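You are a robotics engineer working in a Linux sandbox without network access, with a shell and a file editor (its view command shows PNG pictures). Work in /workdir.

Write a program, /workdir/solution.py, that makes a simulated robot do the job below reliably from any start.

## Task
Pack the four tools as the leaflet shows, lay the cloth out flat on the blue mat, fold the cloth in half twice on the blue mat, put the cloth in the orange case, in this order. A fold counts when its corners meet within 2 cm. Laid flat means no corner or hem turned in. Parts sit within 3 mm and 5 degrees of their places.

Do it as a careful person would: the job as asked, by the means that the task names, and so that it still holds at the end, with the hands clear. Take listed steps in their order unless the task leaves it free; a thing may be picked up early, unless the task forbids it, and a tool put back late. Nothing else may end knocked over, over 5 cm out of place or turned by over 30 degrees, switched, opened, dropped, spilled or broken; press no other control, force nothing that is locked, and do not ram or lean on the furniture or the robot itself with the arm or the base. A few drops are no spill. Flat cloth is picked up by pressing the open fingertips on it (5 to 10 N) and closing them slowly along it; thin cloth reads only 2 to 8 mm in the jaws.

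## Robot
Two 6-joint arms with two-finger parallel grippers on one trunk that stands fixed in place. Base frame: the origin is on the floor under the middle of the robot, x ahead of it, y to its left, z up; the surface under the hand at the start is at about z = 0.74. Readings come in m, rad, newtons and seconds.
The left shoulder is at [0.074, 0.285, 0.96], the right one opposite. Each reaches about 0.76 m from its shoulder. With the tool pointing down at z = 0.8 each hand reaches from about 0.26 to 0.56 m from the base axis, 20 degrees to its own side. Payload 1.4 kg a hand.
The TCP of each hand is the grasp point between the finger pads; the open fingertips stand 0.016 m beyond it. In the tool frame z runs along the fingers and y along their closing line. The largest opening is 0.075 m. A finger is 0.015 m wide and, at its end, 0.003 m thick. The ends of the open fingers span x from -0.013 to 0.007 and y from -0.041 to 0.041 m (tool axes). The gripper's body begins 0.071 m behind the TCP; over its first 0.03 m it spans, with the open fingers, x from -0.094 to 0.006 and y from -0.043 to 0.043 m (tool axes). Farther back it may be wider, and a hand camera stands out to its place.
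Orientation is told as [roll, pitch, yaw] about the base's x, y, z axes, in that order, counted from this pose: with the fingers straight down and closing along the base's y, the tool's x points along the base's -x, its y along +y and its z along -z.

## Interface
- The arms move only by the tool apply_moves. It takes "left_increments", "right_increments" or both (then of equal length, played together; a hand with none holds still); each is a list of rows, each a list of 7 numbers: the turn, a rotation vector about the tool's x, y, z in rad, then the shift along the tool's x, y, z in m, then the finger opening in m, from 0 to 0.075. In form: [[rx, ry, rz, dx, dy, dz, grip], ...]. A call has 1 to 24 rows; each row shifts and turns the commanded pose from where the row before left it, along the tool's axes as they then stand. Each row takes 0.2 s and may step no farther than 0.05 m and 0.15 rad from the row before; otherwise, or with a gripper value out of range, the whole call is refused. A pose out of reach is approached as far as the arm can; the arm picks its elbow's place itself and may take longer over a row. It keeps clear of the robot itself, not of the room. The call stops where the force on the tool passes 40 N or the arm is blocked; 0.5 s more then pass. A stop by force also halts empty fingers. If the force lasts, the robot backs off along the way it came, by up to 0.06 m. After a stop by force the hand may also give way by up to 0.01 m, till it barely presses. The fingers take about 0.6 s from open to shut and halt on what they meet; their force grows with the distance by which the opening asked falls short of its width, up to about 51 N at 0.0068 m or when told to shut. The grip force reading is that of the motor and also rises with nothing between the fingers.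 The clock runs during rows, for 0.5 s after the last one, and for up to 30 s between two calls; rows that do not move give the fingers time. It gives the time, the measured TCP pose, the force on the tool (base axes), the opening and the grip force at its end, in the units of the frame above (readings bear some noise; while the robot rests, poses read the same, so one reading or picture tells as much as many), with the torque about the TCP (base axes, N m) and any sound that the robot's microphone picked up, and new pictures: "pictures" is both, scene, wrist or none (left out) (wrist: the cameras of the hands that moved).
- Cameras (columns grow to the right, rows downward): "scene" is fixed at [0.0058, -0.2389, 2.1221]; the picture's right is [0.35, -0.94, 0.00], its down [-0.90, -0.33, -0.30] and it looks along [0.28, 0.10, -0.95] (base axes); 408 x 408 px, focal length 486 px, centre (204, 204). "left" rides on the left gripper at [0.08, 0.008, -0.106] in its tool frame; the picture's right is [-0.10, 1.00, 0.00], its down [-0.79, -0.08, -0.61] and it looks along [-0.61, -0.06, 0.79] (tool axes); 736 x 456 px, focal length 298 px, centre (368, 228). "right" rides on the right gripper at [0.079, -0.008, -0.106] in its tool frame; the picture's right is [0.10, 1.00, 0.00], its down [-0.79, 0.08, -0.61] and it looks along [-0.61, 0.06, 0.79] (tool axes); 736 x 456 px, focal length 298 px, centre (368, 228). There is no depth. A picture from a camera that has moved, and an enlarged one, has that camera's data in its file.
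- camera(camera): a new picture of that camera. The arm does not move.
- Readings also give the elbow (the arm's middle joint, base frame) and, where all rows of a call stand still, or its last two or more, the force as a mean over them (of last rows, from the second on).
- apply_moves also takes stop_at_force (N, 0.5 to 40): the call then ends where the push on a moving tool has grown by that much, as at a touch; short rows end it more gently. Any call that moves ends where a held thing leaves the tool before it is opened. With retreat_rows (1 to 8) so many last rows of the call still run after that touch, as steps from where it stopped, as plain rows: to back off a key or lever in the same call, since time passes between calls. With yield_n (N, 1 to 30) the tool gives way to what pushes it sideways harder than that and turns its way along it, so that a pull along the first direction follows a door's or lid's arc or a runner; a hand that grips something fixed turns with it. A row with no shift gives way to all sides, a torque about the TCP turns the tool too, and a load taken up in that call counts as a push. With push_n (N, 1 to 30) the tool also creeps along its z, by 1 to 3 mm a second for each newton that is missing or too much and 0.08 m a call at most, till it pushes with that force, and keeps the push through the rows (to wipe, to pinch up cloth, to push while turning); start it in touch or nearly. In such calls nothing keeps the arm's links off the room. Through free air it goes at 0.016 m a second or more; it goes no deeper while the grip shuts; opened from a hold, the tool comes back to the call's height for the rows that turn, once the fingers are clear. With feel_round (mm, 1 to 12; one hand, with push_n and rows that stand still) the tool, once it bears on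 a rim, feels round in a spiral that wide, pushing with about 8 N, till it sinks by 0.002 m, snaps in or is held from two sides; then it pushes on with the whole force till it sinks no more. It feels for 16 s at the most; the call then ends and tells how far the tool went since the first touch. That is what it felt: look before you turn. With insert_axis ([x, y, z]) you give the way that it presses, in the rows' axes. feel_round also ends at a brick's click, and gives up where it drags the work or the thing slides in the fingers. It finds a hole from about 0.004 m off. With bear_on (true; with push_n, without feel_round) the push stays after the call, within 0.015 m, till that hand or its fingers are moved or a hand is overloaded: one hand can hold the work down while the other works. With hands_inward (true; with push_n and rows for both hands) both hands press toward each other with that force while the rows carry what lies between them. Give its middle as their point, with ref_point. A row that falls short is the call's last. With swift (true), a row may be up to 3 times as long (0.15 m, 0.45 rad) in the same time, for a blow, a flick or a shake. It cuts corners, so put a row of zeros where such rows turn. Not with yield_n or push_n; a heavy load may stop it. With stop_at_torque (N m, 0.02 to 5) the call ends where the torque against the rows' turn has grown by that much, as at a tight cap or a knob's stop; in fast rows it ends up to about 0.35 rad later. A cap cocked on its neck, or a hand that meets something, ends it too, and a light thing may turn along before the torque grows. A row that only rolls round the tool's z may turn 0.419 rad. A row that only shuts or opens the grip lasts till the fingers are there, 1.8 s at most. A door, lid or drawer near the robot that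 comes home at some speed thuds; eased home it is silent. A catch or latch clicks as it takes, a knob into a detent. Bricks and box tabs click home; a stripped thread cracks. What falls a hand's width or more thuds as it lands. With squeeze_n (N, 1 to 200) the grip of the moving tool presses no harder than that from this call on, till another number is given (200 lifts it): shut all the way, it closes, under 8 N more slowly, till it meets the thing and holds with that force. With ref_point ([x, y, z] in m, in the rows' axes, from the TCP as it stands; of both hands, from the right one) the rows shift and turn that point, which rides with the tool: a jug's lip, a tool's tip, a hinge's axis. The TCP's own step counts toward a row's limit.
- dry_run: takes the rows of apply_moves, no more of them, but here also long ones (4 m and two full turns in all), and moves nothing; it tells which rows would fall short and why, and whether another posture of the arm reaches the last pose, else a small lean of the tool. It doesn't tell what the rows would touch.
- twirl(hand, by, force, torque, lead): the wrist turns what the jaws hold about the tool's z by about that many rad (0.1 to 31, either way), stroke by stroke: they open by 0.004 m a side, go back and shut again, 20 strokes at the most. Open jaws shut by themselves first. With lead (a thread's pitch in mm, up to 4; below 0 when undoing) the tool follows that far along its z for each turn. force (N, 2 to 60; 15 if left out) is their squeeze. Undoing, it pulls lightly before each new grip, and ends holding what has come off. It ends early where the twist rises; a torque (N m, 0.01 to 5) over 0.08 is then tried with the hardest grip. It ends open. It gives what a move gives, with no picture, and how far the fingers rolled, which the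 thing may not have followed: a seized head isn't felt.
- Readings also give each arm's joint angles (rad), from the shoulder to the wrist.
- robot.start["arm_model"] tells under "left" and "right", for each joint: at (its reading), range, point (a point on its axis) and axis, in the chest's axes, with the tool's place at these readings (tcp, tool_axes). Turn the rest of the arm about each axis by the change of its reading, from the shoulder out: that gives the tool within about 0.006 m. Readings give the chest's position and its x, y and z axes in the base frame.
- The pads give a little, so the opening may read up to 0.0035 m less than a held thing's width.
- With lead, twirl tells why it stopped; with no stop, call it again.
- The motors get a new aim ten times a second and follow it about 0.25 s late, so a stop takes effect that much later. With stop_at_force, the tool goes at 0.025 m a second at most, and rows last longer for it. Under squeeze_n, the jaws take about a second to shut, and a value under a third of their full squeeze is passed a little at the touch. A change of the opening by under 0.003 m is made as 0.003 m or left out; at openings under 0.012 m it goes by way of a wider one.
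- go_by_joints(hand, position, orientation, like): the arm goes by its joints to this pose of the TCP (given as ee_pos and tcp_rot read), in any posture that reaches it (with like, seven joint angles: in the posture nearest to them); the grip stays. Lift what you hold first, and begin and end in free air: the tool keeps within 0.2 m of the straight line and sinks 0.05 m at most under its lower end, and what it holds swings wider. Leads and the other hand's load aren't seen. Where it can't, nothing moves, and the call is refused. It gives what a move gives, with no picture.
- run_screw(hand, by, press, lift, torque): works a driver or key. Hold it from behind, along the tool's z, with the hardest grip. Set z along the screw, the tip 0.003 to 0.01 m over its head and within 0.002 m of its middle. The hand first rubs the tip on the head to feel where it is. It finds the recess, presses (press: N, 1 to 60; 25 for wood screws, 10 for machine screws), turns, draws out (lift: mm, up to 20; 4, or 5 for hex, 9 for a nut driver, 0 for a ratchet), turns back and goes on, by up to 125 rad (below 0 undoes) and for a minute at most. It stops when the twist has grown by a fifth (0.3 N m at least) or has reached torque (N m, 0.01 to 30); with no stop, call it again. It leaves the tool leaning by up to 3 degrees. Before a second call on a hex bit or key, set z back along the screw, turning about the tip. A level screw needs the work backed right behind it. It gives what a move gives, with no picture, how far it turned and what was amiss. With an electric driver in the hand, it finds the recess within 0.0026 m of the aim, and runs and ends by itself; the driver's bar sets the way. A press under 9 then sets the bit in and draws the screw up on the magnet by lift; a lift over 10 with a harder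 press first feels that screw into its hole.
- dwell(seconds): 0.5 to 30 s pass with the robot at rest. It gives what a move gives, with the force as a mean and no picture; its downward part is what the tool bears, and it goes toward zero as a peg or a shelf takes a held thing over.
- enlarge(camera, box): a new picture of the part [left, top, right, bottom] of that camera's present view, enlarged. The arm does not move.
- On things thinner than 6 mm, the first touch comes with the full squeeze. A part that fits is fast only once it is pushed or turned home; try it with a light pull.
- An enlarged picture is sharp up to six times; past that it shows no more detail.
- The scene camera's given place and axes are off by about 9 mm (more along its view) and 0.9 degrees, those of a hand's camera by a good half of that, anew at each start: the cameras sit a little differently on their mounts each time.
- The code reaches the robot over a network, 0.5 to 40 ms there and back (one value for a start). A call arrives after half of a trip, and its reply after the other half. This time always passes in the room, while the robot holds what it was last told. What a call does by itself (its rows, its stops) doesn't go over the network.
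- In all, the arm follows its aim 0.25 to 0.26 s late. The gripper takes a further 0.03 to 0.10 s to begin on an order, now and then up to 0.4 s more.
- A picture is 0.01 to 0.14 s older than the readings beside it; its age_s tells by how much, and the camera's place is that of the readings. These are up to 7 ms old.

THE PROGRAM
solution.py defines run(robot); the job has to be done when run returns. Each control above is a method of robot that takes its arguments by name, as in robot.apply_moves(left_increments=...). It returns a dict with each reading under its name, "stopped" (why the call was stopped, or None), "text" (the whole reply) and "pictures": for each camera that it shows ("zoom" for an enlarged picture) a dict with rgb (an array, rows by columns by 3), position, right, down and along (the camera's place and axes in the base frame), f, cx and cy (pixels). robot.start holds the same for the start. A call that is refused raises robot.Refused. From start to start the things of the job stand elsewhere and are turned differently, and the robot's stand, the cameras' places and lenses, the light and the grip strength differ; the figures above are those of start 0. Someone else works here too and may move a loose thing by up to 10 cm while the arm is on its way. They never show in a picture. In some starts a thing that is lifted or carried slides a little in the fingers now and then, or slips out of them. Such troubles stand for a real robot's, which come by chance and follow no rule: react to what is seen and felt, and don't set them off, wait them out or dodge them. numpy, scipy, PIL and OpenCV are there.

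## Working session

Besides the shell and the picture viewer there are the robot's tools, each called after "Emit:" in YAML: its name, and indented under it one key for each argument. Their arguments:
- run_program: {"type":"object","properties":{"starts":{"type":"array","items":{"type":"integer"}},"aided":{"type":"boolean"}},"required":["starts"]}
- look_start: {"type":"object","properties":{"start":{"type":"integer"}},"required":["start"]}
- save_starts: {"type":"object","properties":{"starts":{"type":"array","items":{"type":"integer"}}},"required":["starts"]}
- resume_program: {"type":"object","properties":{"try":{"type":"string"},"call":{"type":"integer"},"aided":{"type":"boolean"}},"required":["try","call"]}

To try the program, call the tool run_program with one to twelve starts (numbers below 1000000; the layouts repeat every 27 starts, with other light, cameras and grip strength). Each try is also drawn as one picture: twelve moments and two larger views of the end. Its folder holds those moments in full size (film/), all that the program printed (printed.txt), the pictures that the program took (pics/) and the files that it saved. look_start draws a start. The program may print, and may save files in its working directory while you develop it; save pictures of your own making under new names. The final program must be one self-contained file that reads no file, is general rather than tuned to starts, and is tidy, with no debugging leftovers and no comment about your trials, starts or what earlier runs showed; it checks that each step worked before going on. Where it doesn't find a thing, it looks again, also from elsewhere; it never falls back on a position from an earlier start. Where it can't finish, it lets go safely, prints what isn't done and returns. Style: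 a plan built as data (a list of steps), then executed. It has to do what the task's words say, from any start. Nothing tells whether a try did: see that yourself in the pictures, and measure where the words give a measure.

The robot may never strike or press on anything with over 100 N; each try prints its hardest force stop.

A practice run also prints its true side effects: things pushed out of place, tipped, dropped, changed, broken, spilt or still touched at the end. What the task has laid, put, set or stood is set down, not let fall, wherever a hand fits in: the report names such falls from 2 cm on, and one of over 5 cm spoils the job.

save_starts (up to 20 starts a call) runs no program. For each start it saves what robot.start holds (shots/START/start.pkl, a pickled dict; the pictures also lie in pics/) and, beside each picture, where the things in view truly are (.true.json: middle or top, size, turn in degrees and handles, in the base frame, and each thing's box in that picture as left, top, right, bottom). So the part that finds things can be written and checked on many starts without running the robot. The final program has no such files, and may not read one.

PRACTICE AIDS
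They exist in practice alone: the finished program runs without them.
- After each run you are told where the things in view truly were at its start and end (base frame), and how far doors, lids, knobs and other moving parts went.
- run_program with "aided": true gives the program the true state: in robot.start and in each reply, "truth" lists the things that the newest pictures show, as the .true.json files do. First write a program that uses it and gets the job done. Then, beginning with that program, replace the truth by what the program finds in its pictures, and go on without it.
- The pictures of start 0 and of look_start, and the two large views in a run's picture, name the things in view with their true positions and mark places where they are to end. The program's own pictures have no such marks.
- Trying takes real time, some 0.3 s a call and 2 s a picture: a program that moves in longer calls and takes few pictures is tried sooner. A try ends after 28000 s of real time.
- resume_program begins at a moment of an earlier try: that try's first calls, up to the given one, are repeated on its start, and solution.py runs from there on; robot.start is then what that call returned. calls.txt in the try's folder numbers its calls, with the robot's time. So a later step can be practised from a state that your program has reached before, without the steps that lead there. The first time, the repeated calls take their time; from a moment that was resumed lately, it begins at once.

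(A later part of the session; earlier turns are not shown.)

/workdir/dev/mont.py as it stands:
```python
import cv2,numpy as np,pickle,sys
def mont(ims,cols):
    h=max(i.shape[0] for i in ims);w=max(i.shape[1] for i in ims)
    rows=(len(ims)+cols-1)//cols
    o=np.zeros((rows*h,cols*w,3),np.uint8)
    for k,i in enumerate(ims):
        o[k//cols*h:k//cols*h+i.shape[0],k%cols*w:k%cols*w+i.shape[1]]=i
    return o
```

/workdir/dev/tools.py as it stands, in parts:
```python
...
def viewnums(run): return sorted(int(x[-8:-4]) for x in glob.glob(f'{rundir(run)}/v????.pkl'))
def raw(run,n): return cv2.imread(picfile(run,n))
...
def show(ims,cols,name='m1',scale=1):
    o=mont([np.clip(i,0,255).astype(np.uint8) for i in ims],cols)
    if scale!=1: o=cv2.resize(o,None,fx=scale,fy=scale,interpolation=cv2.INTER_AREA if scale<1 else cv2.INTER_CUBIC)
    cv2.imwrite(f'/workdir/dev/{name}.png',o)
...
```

```bash
cd /workdir/dev; cat src/70_cloth.py
```

```text
# ------------------------------------------------------- handling the cloth

HEM = 0.008
PINCH_TRIES = ((0.040, 8.5), (0.048, 10.0), (0.058, 10.0))


class Pinch:
    """A place to take the cloth, closing along a line give or take play.

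    From a side, the outer finger stands just inside spot and does all the closing; else spot is their middle.
    The fingers may stand up to leeway from there so as to be wholly on the cloth.
    """

    def __init__(self, hand, spot, closing, wide_side=(0, 0), from_side=False, play=0.5, leeway=0.012, tilt=0.0):
        self.hand, self.spot, self.closing, self.wide_side = hand, spot, closing, np.asarray(wide_side)
        self.from_side, self.play, self.leeway, self.tilt = from_side, play, leeway, tilt

    def middle(self, width):
        return self.spot + self.from_side * self.closing * (width / 2 + HEM)

    def pose(self, middle, heading, tilt):
        R = aim(heading, tilt)
        return at(np.broadcast_to(middle, R.shape[:-2] + (2,)), MAT_Z + 0.0075 * np.abs(np.sin(tilt))) - TIP * R[..., 2], R

    def draw(self, R, width):
        """The hand's shift while it closes, which leaves the inner finger and the cloth under it at rest."""
        return self.from_side * np.sign(R[..., :2, 1] @ self.closing)[..., None] * R[..., 1] * width / 2

    def awkwardness(self, heading, tilt):
        turn = wrap(heading - bearing(left_of(self.closing)), np.pi)
        return (0.4 * (turn / self.play) ** 2 + (tilt - self.tilt) ** 2
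                + 0.5 * (norm(self.wide_side) - along(heading) @ self.wide_side))


def plan_pinches(rig, sheet, pinches, width=PINCH_TRIES[0][0], stroke=(0.0, 0.0)):
    """Poses by hand for one pinch or for two at once, and how awkward they are; None if there are none."""
    middles = [pinch.middle(width) for pinch in pinches]

    def poses(angles):
        return {pinch.hand: pinch.pose(middles[k], *parts(angles[..., k, :])) for k, pinch in enumerate(pinches)}

    def lack(angles):
        postures, commands = {}, {}
        for pinch, (p, R) in zip(pinches, poses(angles).values()):
            arm = rig.arms[pinch.hand]
            q = arm.joints_for(np.array([p + 0.035 * UP, p, p + pinch.draw(R, width) + at(stroke, 0.0)]), R)
            postures[pinch.hand], commands[pinch.hand] = q, np.concatenate([q[:1], arm.strained(q[1:], -10 * UP)])
        return rig.lack(postures, width, gap=0.014, slack=0.05, commands=commands).max(0)

    def cost(angles):
        return 6 * lack(angles) ** 2 + sum(pinch.awkwardness(*parts(angles[..., k, :])) for k, pinch in enumerate(pinches))

    choices = [[(bearing(pinch.closing) + side * np.pi / 2, tilt) for side in (-1, 1) for tilt in (-0.45, -0.2, 0, 0.2, 0.45)]
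               for pinch in pinches]
    best = minimise(cost, list(itertools.product(*choices)), [[pinch.play, 0.2] for pinch in pinches], count=60)
    for k, pinch in enumerate(pinches):
        tips = middles[k] + np.outer([-0.5, 0.5], left_of(along(best[k, 0]))) * (width + 0.003)
        middles[k] = middles[k] + sheet.footing(tips, along(best[k, 0]), pinch.leeway)
    if lack(best) > 0.6:
        best = minimise(cost, [best], 0.08, rounds=3, count=60)
    DBG.log("plan", np.round(np.degrees(best)).tolist(), round(lack(best), 2), round(cost(best), 2))  #dbg
    return (poses(best), cost(best)) if lack(best) < 0.8 and cost(best) < 7 else None


def press_down(rig, poses, newtons, exactly=False):
    """From just above, set the fingertips down at poses and press."""
    if exactly:
        rig.trace([{hand: (p + 0.012 * UP, R, None) for hand, (p, R) in poses.items()}], step=0.02)
        rig.settle({hand: (p + 0.012 * UP, R) for hand, (p, R) in poses.items()}, 0.002, 2)
    rig.trace([{hand: (p + 0.004 * UP, R, None) for hand, (p, R) in poses.items()},
               {hand: (*rig.arms[hand].pressing(p, R, newtons), None) for hand, (p, R) in poses.items()}],
              step=0.014, rest=1)
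    DBG.log("pressed", {h: np.round((rig.arms[h].pose[0] - poses[h][0]) * 1000).tolist() for h in poses})  #dbg


def close_on_cloth(rig, poses, draws, width, force):
    """Shut the pressing fingers slowly; if the robot stops, press again before going on."""
    def pressing(shares, grip):
        return {hand: (*rig.arms[hand].pressing(p + shares[hand] * draws[hand], R, force, 100 * draws[hand]), grip)
                for hand, (p, R) in poses.items()}

    for _ in range(3):
        rows = 1 + int(max(rig.arms[hand].grip for hand in poses) / 0.0065) * any(draw.any() for draw in draws.values())
        if rig.trace([pressing(dict.fromkeys(poses, 1.0), 0.0)], rows=rows, rest=2):
            break
        rig.trace([pressing({hand: 1 - rig.arms[hand].grip / width for hand in poses}, None)], rows=2)
    DBG.log("shut", {h: (rig.arms[h].opening, np.round((rig.arms[h].pose[0] - poses[h][0] - draws[h]) * 1000).tolist()) for h in poses})  #dbg


def take_cloth(rig, sheet, pinches, tries=PINCH_TRIES, exactly=False):
    """Pinch the cloth and lift it a little."""
    for width, force in tries:
        plan = plan_pinches(rig, sheet, pinches, width)
        if plan is None:
            break
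        poses = plan[0]
        rig.travel({hand: (p + 0.035 * UP, R, width) for hand, (p, R) in poses.items()})
        for hand, (p, R) in poses.items():
            if sheet.differs(rig.look(hand, learn=False), p[:2]):
                raise Trouble("the cloth has been moved")
        press_down(rig, poses, force, exactly)
        close_on_cloth(rig, poses, {pinch.hand: pinch.draw(poses[pinch.hand][1], width) for pinch in pinches}, width, force)
        rig.shift(poses, 0.025 * UP, step=0.02, rest=1)
        DBG.log("PINCH", width, {h: (rig.arms[h].opening, np.round(np.degrees(attitude(R)[:2])).tolist(), np.round(p[:2], 3).tolist()) for h, (p, R) in poses.items()})  #dbg
        pinches = [pinch for pinch in pinches if not rig.arms[pinch.hand].holding]
        if not pinches:
            return
    raise Trouble("the cloth could not be pinched")


def carry_cloth(rig, stops, **options):
    """Take the cloth through stops of {hand: (fingertips, heading)}."""
    rig.carry([{hand: (tip, (heading, 0, 0)) for hand, (tip, heading) in stop.items()} for stop in stops], **options)
    if not all(rig.arms[hand].holding for hand in stops[0]):
        raise Trouble("the cloth slipped out of the fingers")


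def lay_out(rig, depth, end, way, across, slack=None, floor=0.024):
    """Let the cloth hang to a depth between the hands, and draw it out along way till their middle is at end.

    The left hand ends to the across side. Unless a slack is given, the cloth is pulled till it is taut.
    """
    def hands_line():
        return (rig.arms["left"].tip - rig.arms["right"].tip)[:2]

    def stop(point, span, share=1.0):
        half = at(along(bearing(line) + share * turn) * span / 2, 0.0)
        return {hand: (point + SIDE[hand] * half, headings[hand] + share * turn) for hand in SIDE}

    middle, line = (rig.arms["left"].tip + rig.arms["right"].tip) / 2, hands_line()
    turn = wrap(bearing(across) - bearing(line))
    headings = {hand: attitude(arm.pose[1])[0] for hand, arm in rig.arms.items()}
    span = norm(line) - (slack or 0.0)
    start = end - way * (depth + 0.06)
    start[0] = np.clip(start[0], 0.235 + abs(across[0]) * span / 2, rig.mat[0] + 0.21 - abs(across[0]) * span / 2)
    top = MAT_Z + depth + 0.045
    carry_cloth(rig, [stop(at(middle[:2] + (start - middle[:2]) * u ** 2, middle[2] + (top - middle[2]) * np.sin(u * np.pi / 2)),
                           span, min(1.0, 1.3 * u)) for u in np.linspace(0.15, 1, 6)], rest=2)
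    for _ in range(4 * (slack is None)):
        span = norm(hands_line()) + 0.055
        carry_cloth(rig, [stop(at(start, top), span)], step=0.012, rest=1)
        DBG.log("stretch", round(span, 3), round(norm(hands_line()), 3))  #dbg
        if span - norm(hands_line()) > 0.024 or span > 1.4 * CLOTH:
            span = norm(hands_line()) + 0.016
            break
    DBG.cloth("hung")  #dbg
    carry_cloth(rig, [stop(at(start + share * (end - start), MAT_Z + z), span) for share, z in (
        (0.0, depth + 0.02), (0.3, 0.72 * depth), (0.6, 0.36 * depth + floor / 3), (0.87, floor + 0.006), (1.0, floor))],
        step=0.028)
    DBG.cloth("laid")  #dbg
    return norm(hands_line())


def topple_ridge(rig, hands, outward, **options):
    """Open so that the inner finger stays and then brushes the pinched ridge over."""
    rig.shift(hands, at(0.02 * outward, 0.0), grip=0.04, rows=4, rest=1, **options)
    rig.shift(hands, at(0.025 * outward, 0.006), at(0.03 * outward, 0.06), step=0.018, **options)
    DBG.cloth("released")  #dbg


def press_hem_flat(rig, sheet, outward, width=0.046, force=6.0):
    """Set the pinched corners down, press them, and open while drawing them outward."""
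    stroke = (width / 2 + 0.012) * outward
    starts = {hand: arm.tip[:2] - 0.012 * outward for hand, arm in rig.arms.items()}
    plan = plan_pinches(rig, sheet, [Pinch(hand, start + stroke, outward, -8 * rig.arms[hand].pose[1][:2, 0], play=0.6, leeway=0.0)
                                     for hand, start in starts.items()], width)
    if plan is None:
        return topple_ridge(rig, SIDE, outward)
    rig.trace([{hand: (*rig.arms[hand].pressing(p - at(stroke, 0.0), R, force), 0.0) for hand, (p, R) in plan[0].items()}],
              step=0.012, rest=1)
    rig.trace([{hand: (*rig.arms[hand].pressing(p, R, force, 2.0 * outward), width) for hand, (p, R) in plan[0].items()}],
              rows=8, rest=2)
    rig.shift(SIDE, 0.06 * UP, step=0.025)
    DBG.cloth("released")  #dbg


def stroke_cloth(rig, sheet, touches, stroke, width=0.004, force=5.5):
    """Press fingertips on the cloth and draw them along by stroke. Tells whether they had room for it."""
    length, way = norm(stroke), unit(stroke)
    plan = plan_pinches(rig, sheet, touches, width, stroke)
    if plan is None:
        return False
    poses = plan[0]
    rig.travel({hand: (p + 0.035 * UP, R, width) for hand, (p, R) in poses.items()})
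    press_down(rig, poses, force, exactly=True)
    starts, pulls = {hand: rig.arms[hand].tip[:2] for hand in poses}, dict.fromkeys(poses, 0.6 * force)
    for _ in range(3):
        rig.trace([{hand: (*rig.arms[hand].pressing(p + at(stroke, 0.0), R, force, pulls[hand] * way), None)
                    for hand, (p, R) in poses.items()}], step=0.012, rest=1)
        shorts = {hand: length - (rig.arms[hand].tip[:2] - starts[hand]) @ way for hand in poses}
        DBG.log("stroke", round(length, 3), np.round(list(shorts.values()), 3))  #dbg
        if max(shorts.values()) < 0.004:
            break
        pulls = {hand: pulls[hand] + np.clip(150 * shorts[hand], 0, 2.5) for hand in poses}
    rig.shift(poses, 0.035 * UP, step=0.025)
    DBG.cloth("stroked")  #dbg
    return True


def unpinch(rig, width=0.044):
    """Set pinched ridges down and spread them again."""
    poses = {hand: arm.pressing(arm.pose[0] + (MAT_Z + 0.004 - arm.tip[2]) * UP, arm.pose[1], 5.0)
             for hand, arm in rig.arms.items() if arm.holding}
    if poses:
        rig.trace([{hand: (*pose, None) for hand, pose in poses.items()}], step=0.015)
        rig.trace([{hand: (*pose, width) for hand, pose in poses.items()}], rows=5, rest=1)
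        rig.shift(poses, 0.05 * UP)


def put_cloth_down(rig):
    """Lower whatever the hands still hold of the cloth onto the mat and let go."""
    rig.recover()
    holding = [hand for hand, arm in rig.arms.items() if arm.holding]
    if all(rig.arms[hand].tip[2] < 0.80 for hand in holding):
        return unpinch(rig)
    for hand in holding:
        arm = rig.arms[hand]
        if not rig.arms[OTHER[hand]].holding:
            rig.park(OTHER[hand])
        near_mat = np.clip(arm.tip[:2], rig.mat[:2] - [0.06, 0.12], rig.mat[:2] + [0.12, 0.2])
        stops = np.linspace(arm.tip, at(near_mat, MAT_Z + 0.02), 5)[1:]
        rig.carry([{hand: (tip, (attitude(arm.pose[1])[0], 0, 0))} for tip in stops])
        rig.set_grip(hand, 0.03, rest=1)
        rig.shift([hand], 0.07 * UP)


def patch_of_table(middle, half_x, half_y):
    spots = at(middle, MAT_Z) + box(np.linspace(-half_x, half_x, 5), np.linspace(-half_y, half_y, 5), (0,))
    return spots[spots[:, 0] > 0.19]


def complete_sheet(rig, views, hands):
    """The cloth's outline, with more views of whatever part of it is hidden."""
    sheet = Sheet(views)
    for _ in range(2):
        if len(sheet.hidden) < 12:
            break
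        spots = at(sheet.hidden[::len(sheet.hidden) // 12], MAT_Z)
        hand = min(hands, key=lambda h: norm(spots.mean(0) - shoulder(h)))
        sheet = Sheet(sheet.views + [rig.survey(hand, spots, (0.25, 0.45), upright=2)])
    return sheet


def watch_mat(rig):
    """The cloth's outline as both hands see it from above the mat's near side."""
    poses, _ = rig.posed({hand: ([0.285, 0.8 * rig.mat[1] + 0.115 * SIDE[hand], 1.0], (0, 0, 0)) for hand in SIDE},
                         {hand: (None, DOWN) for hand in SIDE})
    rig.travel({hand: (*pose, 0.0) for hand, pose in poses.items()}, rest=1)
    views = [rig.look(hand) for hand in SIDE]
    try:
        return complete_sheet(rig, views, SIDE)
    except Trouble:
        return find_cloth(rig)


def watch_patch(rig, hand, patch):
    """The cloth's outline on a patch of the table, from two sides."""
    view = rig.survey(hand, patch, (0.25, 0.45), upright=2)
    return Sheet([view, rig.survey(hand, patch, (0.25, 0.45), upright=2, away_from=[view.p])])


def find_cloth(rig):
    """Look for the cloth beside the mat and on it."""
    rig.park("right")
    for shift in ([0.0, 0.33], [0.0, 0.05], [0.1, 0.45], [-0.05, 0.55]):
        view = rig.survey("left", patch_of_table(rig.mat[:2] + shift, 0.15, 0.17), (0.3, 0.5), upright=2)
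        try:
            rough = Sheet([view])
        except Trouble:
            continue
        spots = at(rough.rim[::len(rough.rim) // 20], MAT_Z)
        return complete_sheet(rig, [view, rig.survey("left", spots, (0.3, 0.5), upright=2, away_from=[view.p])], ["left"])
    raise Trouble("the cloth is nowhere to be seen")


# -------------------------------------------------------- spreading the cloth

def site_on_mat(rig, wanted, half):
    """The place nearest to a wanted one at which a thing of some half size lies on the mat."""
    play = np.maximum(MAT_HALF - half - 0.014, 0)
    return np.clip(wanted, rig.mat[:2] - play, rig.mat[:2] + play)


def cloth_site(rig):
    return site_on_mat(rig, [0.40, max(0.0, 0.02 + rig.mat[1] / 2)], CLOTH / 2)


def hem_pinch(hand, corner, other_end, inward, doubled):
    """A pinch at one end of an edge whose ridge runs along that edge; farther in, it takes only the top layer."""
    deep = 0.022 * (doubled and corner.angle > 1.15)
    way = unit(other_end - corner.point)
    return Pinch(hand, corner.point + (0.014 + deep) * way + deep * inward, inward, 0.3 * way, from_side=True, leeway=0.024)


def lay_by_hem(rig, sheet, way):
    """Lay the cloth, held at both ends of an edge, at its site or a little beyond. Gives the side that trailed."""
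    hem, site = 0.048, cloth_site(rig) + 0.04 * np.maximum(way, 0)
    lay_out(rig, CLOTH - hem, site + way * (CLOTH / 2 - hem - 0.012), way, left_of(AHEAD))
    press_hem_flat(rig, sheet, way)
    return -way


def open_crumple(rig, sheet, tried):
    """Find an edge of a crumpled cloth and lay it out by that edge. Gives the side that trailed.

    Drawn out by a tip, the cloth ends in a corner; spread between tip and corner, a third corner trails.
    """
    rig.park("right")
    tips = sorted(sheet.corners(), key=lambda c: min(c.flaw, 0.9 + 0.5 * c.angle) - 8 * norm(c.point - sheet.middle)
                  + sum(norm(c.point - spot) < 0.03 for spot in tried))
    pinches = (Pinch("left", tip.point + 0.02 * tip.inward, left_of(tip.inward), -0.3 * tip.inward, play=1.0) for tip in tips)
    pinch = next((pinch for pinch in pinches if plan_pinches(rig, sheet, [pinch])), None)
    if pinch is None:
        raise Trouble("no tip of the cloth is in reach")
    tried.append(pinch.spot)
    take_cloth(rig, sheet, [pinch])
    left, y = rig.arms["left"], max(rig.mat[1] - 0.17, -0.13)
    heading = attitude(left.pose[1])[0]
    carry_cloth(rig, [{"left": stop} for stop in (
        (at(left.tip, 0.86), heading), ((0.18 + left.tip[0] / 2, left.tip[1], 1.02), heading / 2),
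        ((0.36, (left.tip[1] + y) / 2, 1.13), 0.0), ((0.33, y + 0.04, 1.16), -0.3), ((0.32, y, 1.15), -0.4))], rest=2)
    carry_cloth(rig, [{"left": stop} for stop in (
        ((0.34, y + 0.07, 1.09), -0.2), ((0.38, y + 0.19, 0.99), 0.3), ((0.42, y + 0.3, 0.87), 0.8), ((0.45, y + 0.39, 0.77), 1.2))])
    DBG.cloth("drawn")  #dbg

    sheet = watch_patch(rig, "right", patch_of_table([0.35, y + 0.1], 0.09, 0.11))
    tail = Corner(sheet, int(norm(sheet.rim - left.tip[:2]).argmax()))
    side = int(tail.lengths[1] > tail.lengths[0])
    edge = tail.stretches[side]
    spot = edge[min(len(edge) - 8, 25)] if len(edge) > 20 else tail.point
    inward = unit(unit(left.tip[:2] - spot) + (1 - 2 * side) * left_of(unit(edge[-1] - edge[0])))
    take_cloth(rig, sheet, [Pinch("right", spot + 0.02 * inward, left_of(inward), play=1.2, leeway=0.016)])
    y = max(rig.mat[1] + 0.03, 0.02)
    span = lay_out(rig, 0.22, np.array([0.30, y]), -AHEAD, left_of(AHEAD))
    topple_ridge(rig, ["right"], -AHEAD)

    sheet = watch_patch(rig, "right", patch_of_table([0.46, y], 0.09, 0.13))
    corners = [c for c in sheet.corners() if norm(c.point - left.tip[:2]) > 0.15] or sheet.corners()
    apex = max(corners, key=lambda c: c.point[0] - 0.015 * min(c.flaw, 2) + 0.2 * min(norm(c.point - left.tip[:2]), CLOTH))
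    DBG.log("apex", round(span, 3), np.round(apex.point, 3), round(apex.flaw, 1))  #dbg
    inward = left_of(unit(left.tip[:2] - apex.point))
    take_cloth(rig, sheet, [hem_pinch("right", apex, left.tip[:2], inward, span > 1.12 * CLOTH)])
    return lay_by_hem(rig, sheet, AHEAD)


def likely_edges(sheet, trailing):
    """Pairs of corners, with the cloth on their left, likeliest to be the ends of an edge first."""
    hindmost = (sheet.rim @ trailing).max()
    edges = []
    for first, second in itertools.permutations(sheet.corners(), 2):
        ends = np.array([first.point, second.point])
        length, inward = norm(ends[1] - ends[0]), left_of(unit(ends[1] - ends[0]))
        beyond = ((ends[0] - sheet.rim) @ inward).max()
        doubt = (2 * abs(length - CLOTH) + 1.2 * beyond + 0.02 * (min(first.flaw, 2.5) + min(second.flaw, 2.5))
                 + 0.1 * (hindmost - ends @ trailing).sum())
        if length > 0.19 and doubt < 0.3:
            edges.append((doubt, first, second))
    return [edge[1:] for edge in sorted(edges, key=lambda edge: edge[0])]


def lay_by_edge(rig, sheet, trailing):
    """Lift the cloth by both ends of an edge and lay it on its site. Gives the side that trailed, or None."""
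    for ends in likely_edges(sheet, trailing)[:4]:
        inward = left_of(unit(ends[1].point - ends[0].point))
        shares = [(("right", "left"), AHEAD), (("left", "right"), -AHEAD)][::1 if inward[0] < 0 else -1]
        for hands, way in shares[:1 if abs(inward[0]) > 0.6 else 2]:
            pinches = [hem_pinch(hands[k], ends[k], ends[1 - k].point, inward, sheet.area < 0.62 * CLOTH ** 2) for k in (0, 1)]
            if plan_pinches(rig, sheet, pinches):
                DBG.log("edge", np.round([c.point for c in ends], 3).tolist(), way[0])  #dbg
                take_cloth(rig, sheet, pinches)
                return lay_by_hem(rig, sheet, way)
    return None


def slide_cloth(rig, sheet, stroke):
    """Press on the edge that faces a way and draw the cloth along, which also unrolls what is turned under behind."""
    way = unit(stroke)
    right, left = sheet.quad(way)[1:3]
    shares = ({hand: 0.5 + 0.28 * SIDE[hand] * np.sign(way[0]) for hand in SIDE} if abs(way[0]) > 0.7
              else {"left" if way[1] > 0 else "right": 0.5})
    DBG.log("slide", np.round(stroke, 3))  #dbg
    return stroke_cloth(rig, sheet, [Pinch(hand, right + share * (left - right) - 0.014 * way, unit(left - right), play=0.4, leeway=0.03)
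                                     for hand, share in shares.items()], stroke, 0.07, 6.0)


def overhang(rig, sheet):
    """How far the cloth reaches over the mat's border, along x and along y."""
    return (np.abs(place((0, 0, -rig.mat[2]), sheet.rim - rig.mat[:2])) - MAT_HALF).max(0)


def spread_cloth(rig, sheet):
    """Lay the cloth out, again and again if need be, till its outline is a whole square on the mat."""
    tried, slides = [], 0
    trailing = -AHEAD if (np.abs(sheet.middle - rig.mat[:2]) < MAT_HALF).all() else None
    for _ in range(16):
        lengths, dents, bulges = sheet.sides()
        frame, offset = sheet.frame(), cloth_site(rig) - sheet.middle
        square = (sheet.area > 0.88 * CLOTH ** 2 and lengths.min() > CLOTH - 0.05 and lengths.max() < CLOTH + 0.025
                  and abs(bearing(frame[1] - frame[0])) < 0.25)
        flat = (square and sheet.area > 0.96 * CLOTH ** 2 and lengths.min() > CLOTH - 0.013 and dents.max() < 0.009
                and bulges.max() < 0.013)
        astray = np.maximum(overhang(rig, sheet) + 0.003, np.abs(offset) - 0.04)
        if flat and astray.max() < 0:
            return sheet
        stroke = None
        if flat:
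            stroke = np.clip(offset, -0.07, 0.07) * np.eye(2)[astray.argmax()]
        elif square and slides < 2 and trailing is not None and lengths[1::2].max() > CLOTH - 0.013:
            stroke = 0.05 * trailing
        try:
            slides += 1
            if stroke is None or slides > 4 or not slide_cloth(rig, sheet, stroke):
                slides = 0
                trailing = None if trailing is None else lay_by_edge(rig, sheet, trailing)
                if trailing is None:
                    trailing = open_crumple(rig, sheet, tried)
        except Trouble as trouble:
            DBG.log("TROUBLE", trouble, where(trouble))  #dbg
            put_cloth_down(rig)
            trailing = AHEAD if trailing is None else trailing
        sheet = watch_mat(rig)
        DBG.checkpoint(sheet_views=[v.n for v in sheet.views], trailing=trailing)  #dbg
    raise Trouble("the cloth does not lie flat")
```

Emit:
resume_program:
  try: "029_start11"
  call: 132
  aided: true

```text
start 11: the program ran to its end; ended at 279 s after 23 calls; force stops 0; side effects: none; picture: runs/030_start11/film.png
truly, at the start (base frame, m): screen spray middle [0.571, -0.297, 0.793], turned -78.0 degrees; module puller middle [0.688, -0.241, 0.772], turned -71.0 degrees; dusting brush middle [0.489, -0.422, 0.785], turned 62.0 degrees; pocket torch middle [0.608, -0.353, 0.782], turned -149.0 degrees; cloth middle [0.45, 0.437, 0.76], its own corners [[0.341, 0.499, 0.745], [0.382, 0.421, 0.741], [0.483, 0.364, 0.741], [0.459, 0.512, 0.741]], 25% lying open; blue mat top [0.41, 0.11, 0.742], turned -90.0 degrees; orange case top [0.338, -0.225, 0.744], turned -90.0 degrees; service case middle [0.375, -0.225, 0.758], turned -90.0 degrees; brush holder middle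 [0.57, -0.195, 0.749], turned -90.0 degrees
truly, at the end (base frame, m): screen spray middle [0.571, -0.297, 0.793], turned -78.0 degrees; module puller middle [0.688, -0.241, 0.772], turned -71.0 degrees; dusting brush middle [0.489, -0.422, 0.785], turned 62.0 degrees; pocket torch middle [0.608, -0.353, 0.782], turned -149.0 degrees; cloth middle [0.362, 0.076, 0.748], its own corners [[0.308, 0.196, 0.751], [0.29, 0.199, 0.761], [0.281, -0.052, 0.744], [0.298, -0.073, 0.743]], 44% lying open; blue mat top [0.41, 0.11, 0.742], turned -90.0 degrees; service case middle [0.375, -0.225, 0.758], turned -90.0 degrees; brush holder middle [0.57, -0.195, 0.749], turned -90.0 degrees; case leaflet middle [0.729, 0.025, 0.873], turned -90.0 degrees
r/runs/029_start11/state0132.pkl
 right F 20 [-0.1 -2.2 17.9] tip [311. -27. 741.] True 0.0027 0.0025 [[311, 230, 753], [290, 193, 754], [287, -39, 769], [300, -78, 743]]
 left F 28 [-0.3  1.7 25. ] tip [313. 182. 741.] True 0.0042 0.0023 [[308, 194, 762], [290, 184, 798], [281, -52, 744], [298, -73, 743]]
```

```bash
cd /workdir/dev; cat tools.py | head -120; ls ../runs/030_start11 ../runs/030_start11/pics; cat ../runs/030_start11/dbg.txt
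```

```text
import glob,pickle,json,os,re,sys
from sol import *
from mont import mont
np.set_printoptions(precision=3,suppress=True,linewidth=160)
def rundir(r): return r if r.startswith('/') else '/workdir/runs/'+r.replace('_s','_start').replace('starttart','start')
def picfile(run,n):
    ns=viewnums(run);f=sorted(glob.glob(f'{rundir(run)}/pics/*.png'),key=lambda x:int(os.path.basename(x).split('_')[0]));return f[len(f)-len(ns)+ns.index(n)]
def viewnums(run): return sorted(int(x[-8:-4]) for x in glob.glob(f'{rundir(run)}/v????.pkl'))
def raw(run,n): return cv2.imread(picfile(run,n))
def getview(run,n):
    d=pickle.load(open(f'{rundir(run)}/v{n:04d}.pkl','rb'));f=picfile(run,n);j=json.load(open(f[:-4]+'.json'));j['rgb']=cv2.imread(f)[:,:,::-1]
    v=View(j,d['gain']);v.p,v.R=d['p'],d['R'];v.d=d;v.n=n
    return v
def show(ims,cols,name='m1',scale=1):
    o=mont([np.clip(i,0,255).astype(np.uint8) for i in ims],cols)
    if scale!=1: o=cv2.resize(o,None,fx=scale,fy=scale,interpolation=cv2.INTER_AREA if scale<1 else cv2.INTER_CUBIC)
    cv2.imwrite(f'/workdir/dev/{name}.png',o)
def ortho(v,x0,x1,y0,y1,z,res):
    X,Y=np.meshgrid(np.arange(x1,x0,-res),np.arange(y1,y0,-res),indexing='ij')
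    return v.sample(v.rgb,v.pixels(at(np.dstack([X,Y]),z)))[...,::-1].copy()
def fit(im,w=736,h=456):
    s=min(w/im.shape[1],h/im.shape[0]);im=cv2.resize(im,None,fx=s,fy=s,interpolation=cv2.INTER_AREA if s<1 else cv2.INTER_CUBIC)
    return cv2.copyMakeBorder(im,0,max(0,h-im.shape[0]),0,max(0,w-im.shape[1]),0)[:h,:w]
def checkpoints(run): return sorted(int(x[-8:-4]) for x in glob.glob(f'{rundir(run)}/state????.pkl'))
def topview(run,n,c=None,half=0.26,res=0.0013,z=0.745):
    v=getview(run,n);t=v.d['truth'].get('cloth');c=v.d['mat'] if c is None else c
    im=np.ascontiguousarray(ortho(v,c[0]-half,c[0]+half,c[1]-half,c[1]+half,z,res))
    if t:
        for k,p in enumerate(t['own_corners']): u=(int((c[1]+half-p[1])/res),int((c[0]+half-p[0])/res));cv2.circle(im,u,2,(0,0,255),-1);cv2.putText(im,str(k),u,0,0.5,(0,0,255),1)
    cv2.putText(im,f'{run[-7:]} {n}',(2,14),0,0.5,(255,255,255),1);return im
def log(run,pat='.',skip='register|travel|viewp|settle',w=190):
    for l in open(rundir(run)+'/dbg.txt').read().splitlines():
        if re.search(pat,l) and not re.search(skip,l):
            l=re.sub(r'\[(\d+) \d+s \d+r\]',r'\1',l).replace(', ',' ').replace("'",'').replace('stopped in row','').replace('; the commanded pose is now the measured one','');l=re.sub(r' +',' ',l);l=re.sub(r'(?<!\d)0\.','.',l);print(l[:w])
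DBG.dump=lambda *a:None
DBG.log=lambda *a:None
def fullview(run,n):
    v=getview(run,n);d=v.d;h=d['hand'];sol=[]
    for k,((p,R),o) in d['poses'].items():
        sol+=[s@R.T+p for s in finger_solids(o)+HAND_BODY+HAND_CAMERA*(k!=h)]
    v.blocked=grown(v.shadow(sol+[PLATFORM]),v.f/45);return v
def drawsheet(run,S,n,c=None,half=0.26,res=0.0019,corners=True):
    c=S.middle if c is None else c;im=topview(run,n,c,half,res)
    px=lambda p:np.round(np.c_[(c[1]+half-np.atleast_2d(p)[:,1])/res,(c[0]+half-np.atleast_2d(p)[:,0])/res]).astype(np.int32)
    cv2.polylines(im,[px(S.rim)],True,(0,0,0),1)
    for u in px(S.hidden) if len(S.hidden) else []: cv2.circle(im,tuple(u),1,(255,0,255))
    for k in S.corners() if corners else []:
        u=px(k.point)[0];good=k.flaw<1;cv2.circle(im,tuple(u),4,(0,255,0) if good else (255,255,255),1)
        if k.flaw<2: cv2.putText(im,f'{k.flaw:.1f}',tuple(u+[4,12]),0,0.4,(255,255,255),1)
        if good:
            for s in k.stretches: cv2.line(im,tuple(u),tuple(px(s[-1])[0]),(0,255,0),1)
    return im
def sheets(run): return sorted(int(x[-8:-4]) for x in glob.glob(f'{rundir(run)}/sheet????.pkl'))
def sheetpic(run,n,half=0.26,res=0.0019,k=-1):
    d=pickle.load(open(f'{rundir(run)}/sheet{n:04d}.pkl','rb'));V=[fullview(run,i) for i in d['views']]
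    return drawsheet(run,Sheet(V),d['views'][k],half=half,res=res)
def finalsheets(run):
    S=sheets(run);C=checkpoints(run);return [S[0] if len(S)<2 or S[1]-S[0]>6 else S[1]]+[max(s for s in S if s<c) for c in C]
def seqpics(run,n=8,half=0.26,res=0.0024):
    ims=[]
    for s in finalsheets(run)[:n]:
        try: ims.append(sheetpic(run,s,half,res))
        except Exception as e: print(run,s,e)
    return ims+[ims[0]*0]*(n-len(ims))
def brief(run):
    o=[]
    for l in open(rundir(run)+'/dbg.txt'):
        if not l.startswith('['): continue
        n=l[1:].split()[0];l=l.split('] ',1)[-1].strip()
        if l.startswith('PINCH'): o.append('P'+''.join(m[0]+('+' if float(m[1])>0.0006 else '-') for m in re.findall(r"'(l|r)\w+': \(([\d.]+)",l)))
        elif l.startswith('hem'): o.append(l[4:])
        elif l.startswith('span'): o.append(l[:9])
        elif l.startswith('TROUB'): o.append(l[8:].split('[')[0])
        elif l.startswith('checkp'): o.append(f'|{n}|')
        elif l.startswith('!!'): o.append('!'+('slip' if 'left the tool' in l else 'arm' if 'other arm' in l else 'far' if 'out of reach' in l else l[3:60]))
    print(run[-7:],' '.join(o))
def brief(run):
    o=[]
    for l in open(rundir(run)+'/dbg.txt'):
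        if not l.startswith('['): continue
        n=l[1:].split()[0];l=l.split('] ',1)[-1].strip()
        if l.startswith('PINCH'): o.append('P'+''.join(m[0]+('+' if float(m[1])>0.0006 else '-') for m in re.findall(r"'(l|r)\w+': \(([\d.]+)",l)))
        elif l.startswith('edge ['): o.append('E'+('+' if l.endswith(' 1.0') else '-'))
        elif l.startswith('apex'): o.append('apex'+l.split()[1][1:])
        elif l.startswith('cloth rel'): o.append('r'+l.split()[-2][1:])
        elif l.startswith('cloth stro'): o.append('s'+l.split()[-2][1:])
        elif l.startswith('TROUB'): o.append(l[8:].split('[')[0].replace('the ',''))
        elif l.startswith('checkp'): o.append(f'|{n}|')
        elif l.startswith('FLAT'): o.append('FLAT')
        elif l.startswith('!!'): o.append('!'+('slip' if 'left the tool' in l else 'arm' if 'other arm' in l else 'far' if 'out of reach' in l else l[3:60]))
    print(run[-7:],' '.join(o))
def runs(k): return sorted((os.path.basename(x) for x in glob.glob(f'/workdir/runs/{k:03d}_*')),key=lambda x:int(x.split('start')[1]))
def seg(r,a,b,w=200,skip='register|viewp|settle|travel'):
    print('---',r)
    for l in open(rundir(r)+'/dbg.txt').read().splitlines():
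        m=re.match(r'\[(\d+) \d+s \d+r\] (.*)',l)
        if m and a<=int(m[1])<=b and not re.match(skip,m[2]):
            print(m[1],re.sub(r'(?<!\d)0\.','.',re.sub(' +',' ',m[2].replace(', ',' ').replace("'",'')))[:w])
../runs/030_start11:
calls.txt
dbg.txt
film
film.png
pics
printed.txt
solution.py
v0138.pkl
v0141.pkl
v0149.pkl
v0152.pkl

../runs/030_start11/pics:
169_right.json
169_right.png
173_right.json
173_right.png
181_left.json
181_left.png
185_left.json
185_left.png
[132 0s 103r] travel ['left'] 0.0 0.04 0.061
[133 245s 105r] travel ['right'] 0.0 0.001 0.011
[135 248s 107r] settle right [-0.2 -2.2 -2.4] [0.1 0.3 0. ]
[136 248s 108r] settle right [-0.8 -1.  -0.3] [-0.   0.2  0. ]
[137 250s 114r] pressed {'right': [-1.0, -2.0, -1.0]}
[144 261s 182r] travel ['right'] 0.0 0.004 0.025
[145 264s 188r] travel ['left'] 0.0 0.004 0.011
[147 266s 191r] settle left [ 1.2 -0.2 -0.9] [ 0.6  0.2 -0.3]
[148 268s 195r] pressed {'left': [-3.0, 2.0, -1.0]}
```

```bash
cd /workdir/dev; cat > q.py <<'E'
from tools import *
r='030_start11'
show([raw(r,n) for n in viewnums(r)],2)
E
python q.py
```

```text
(no output)
```

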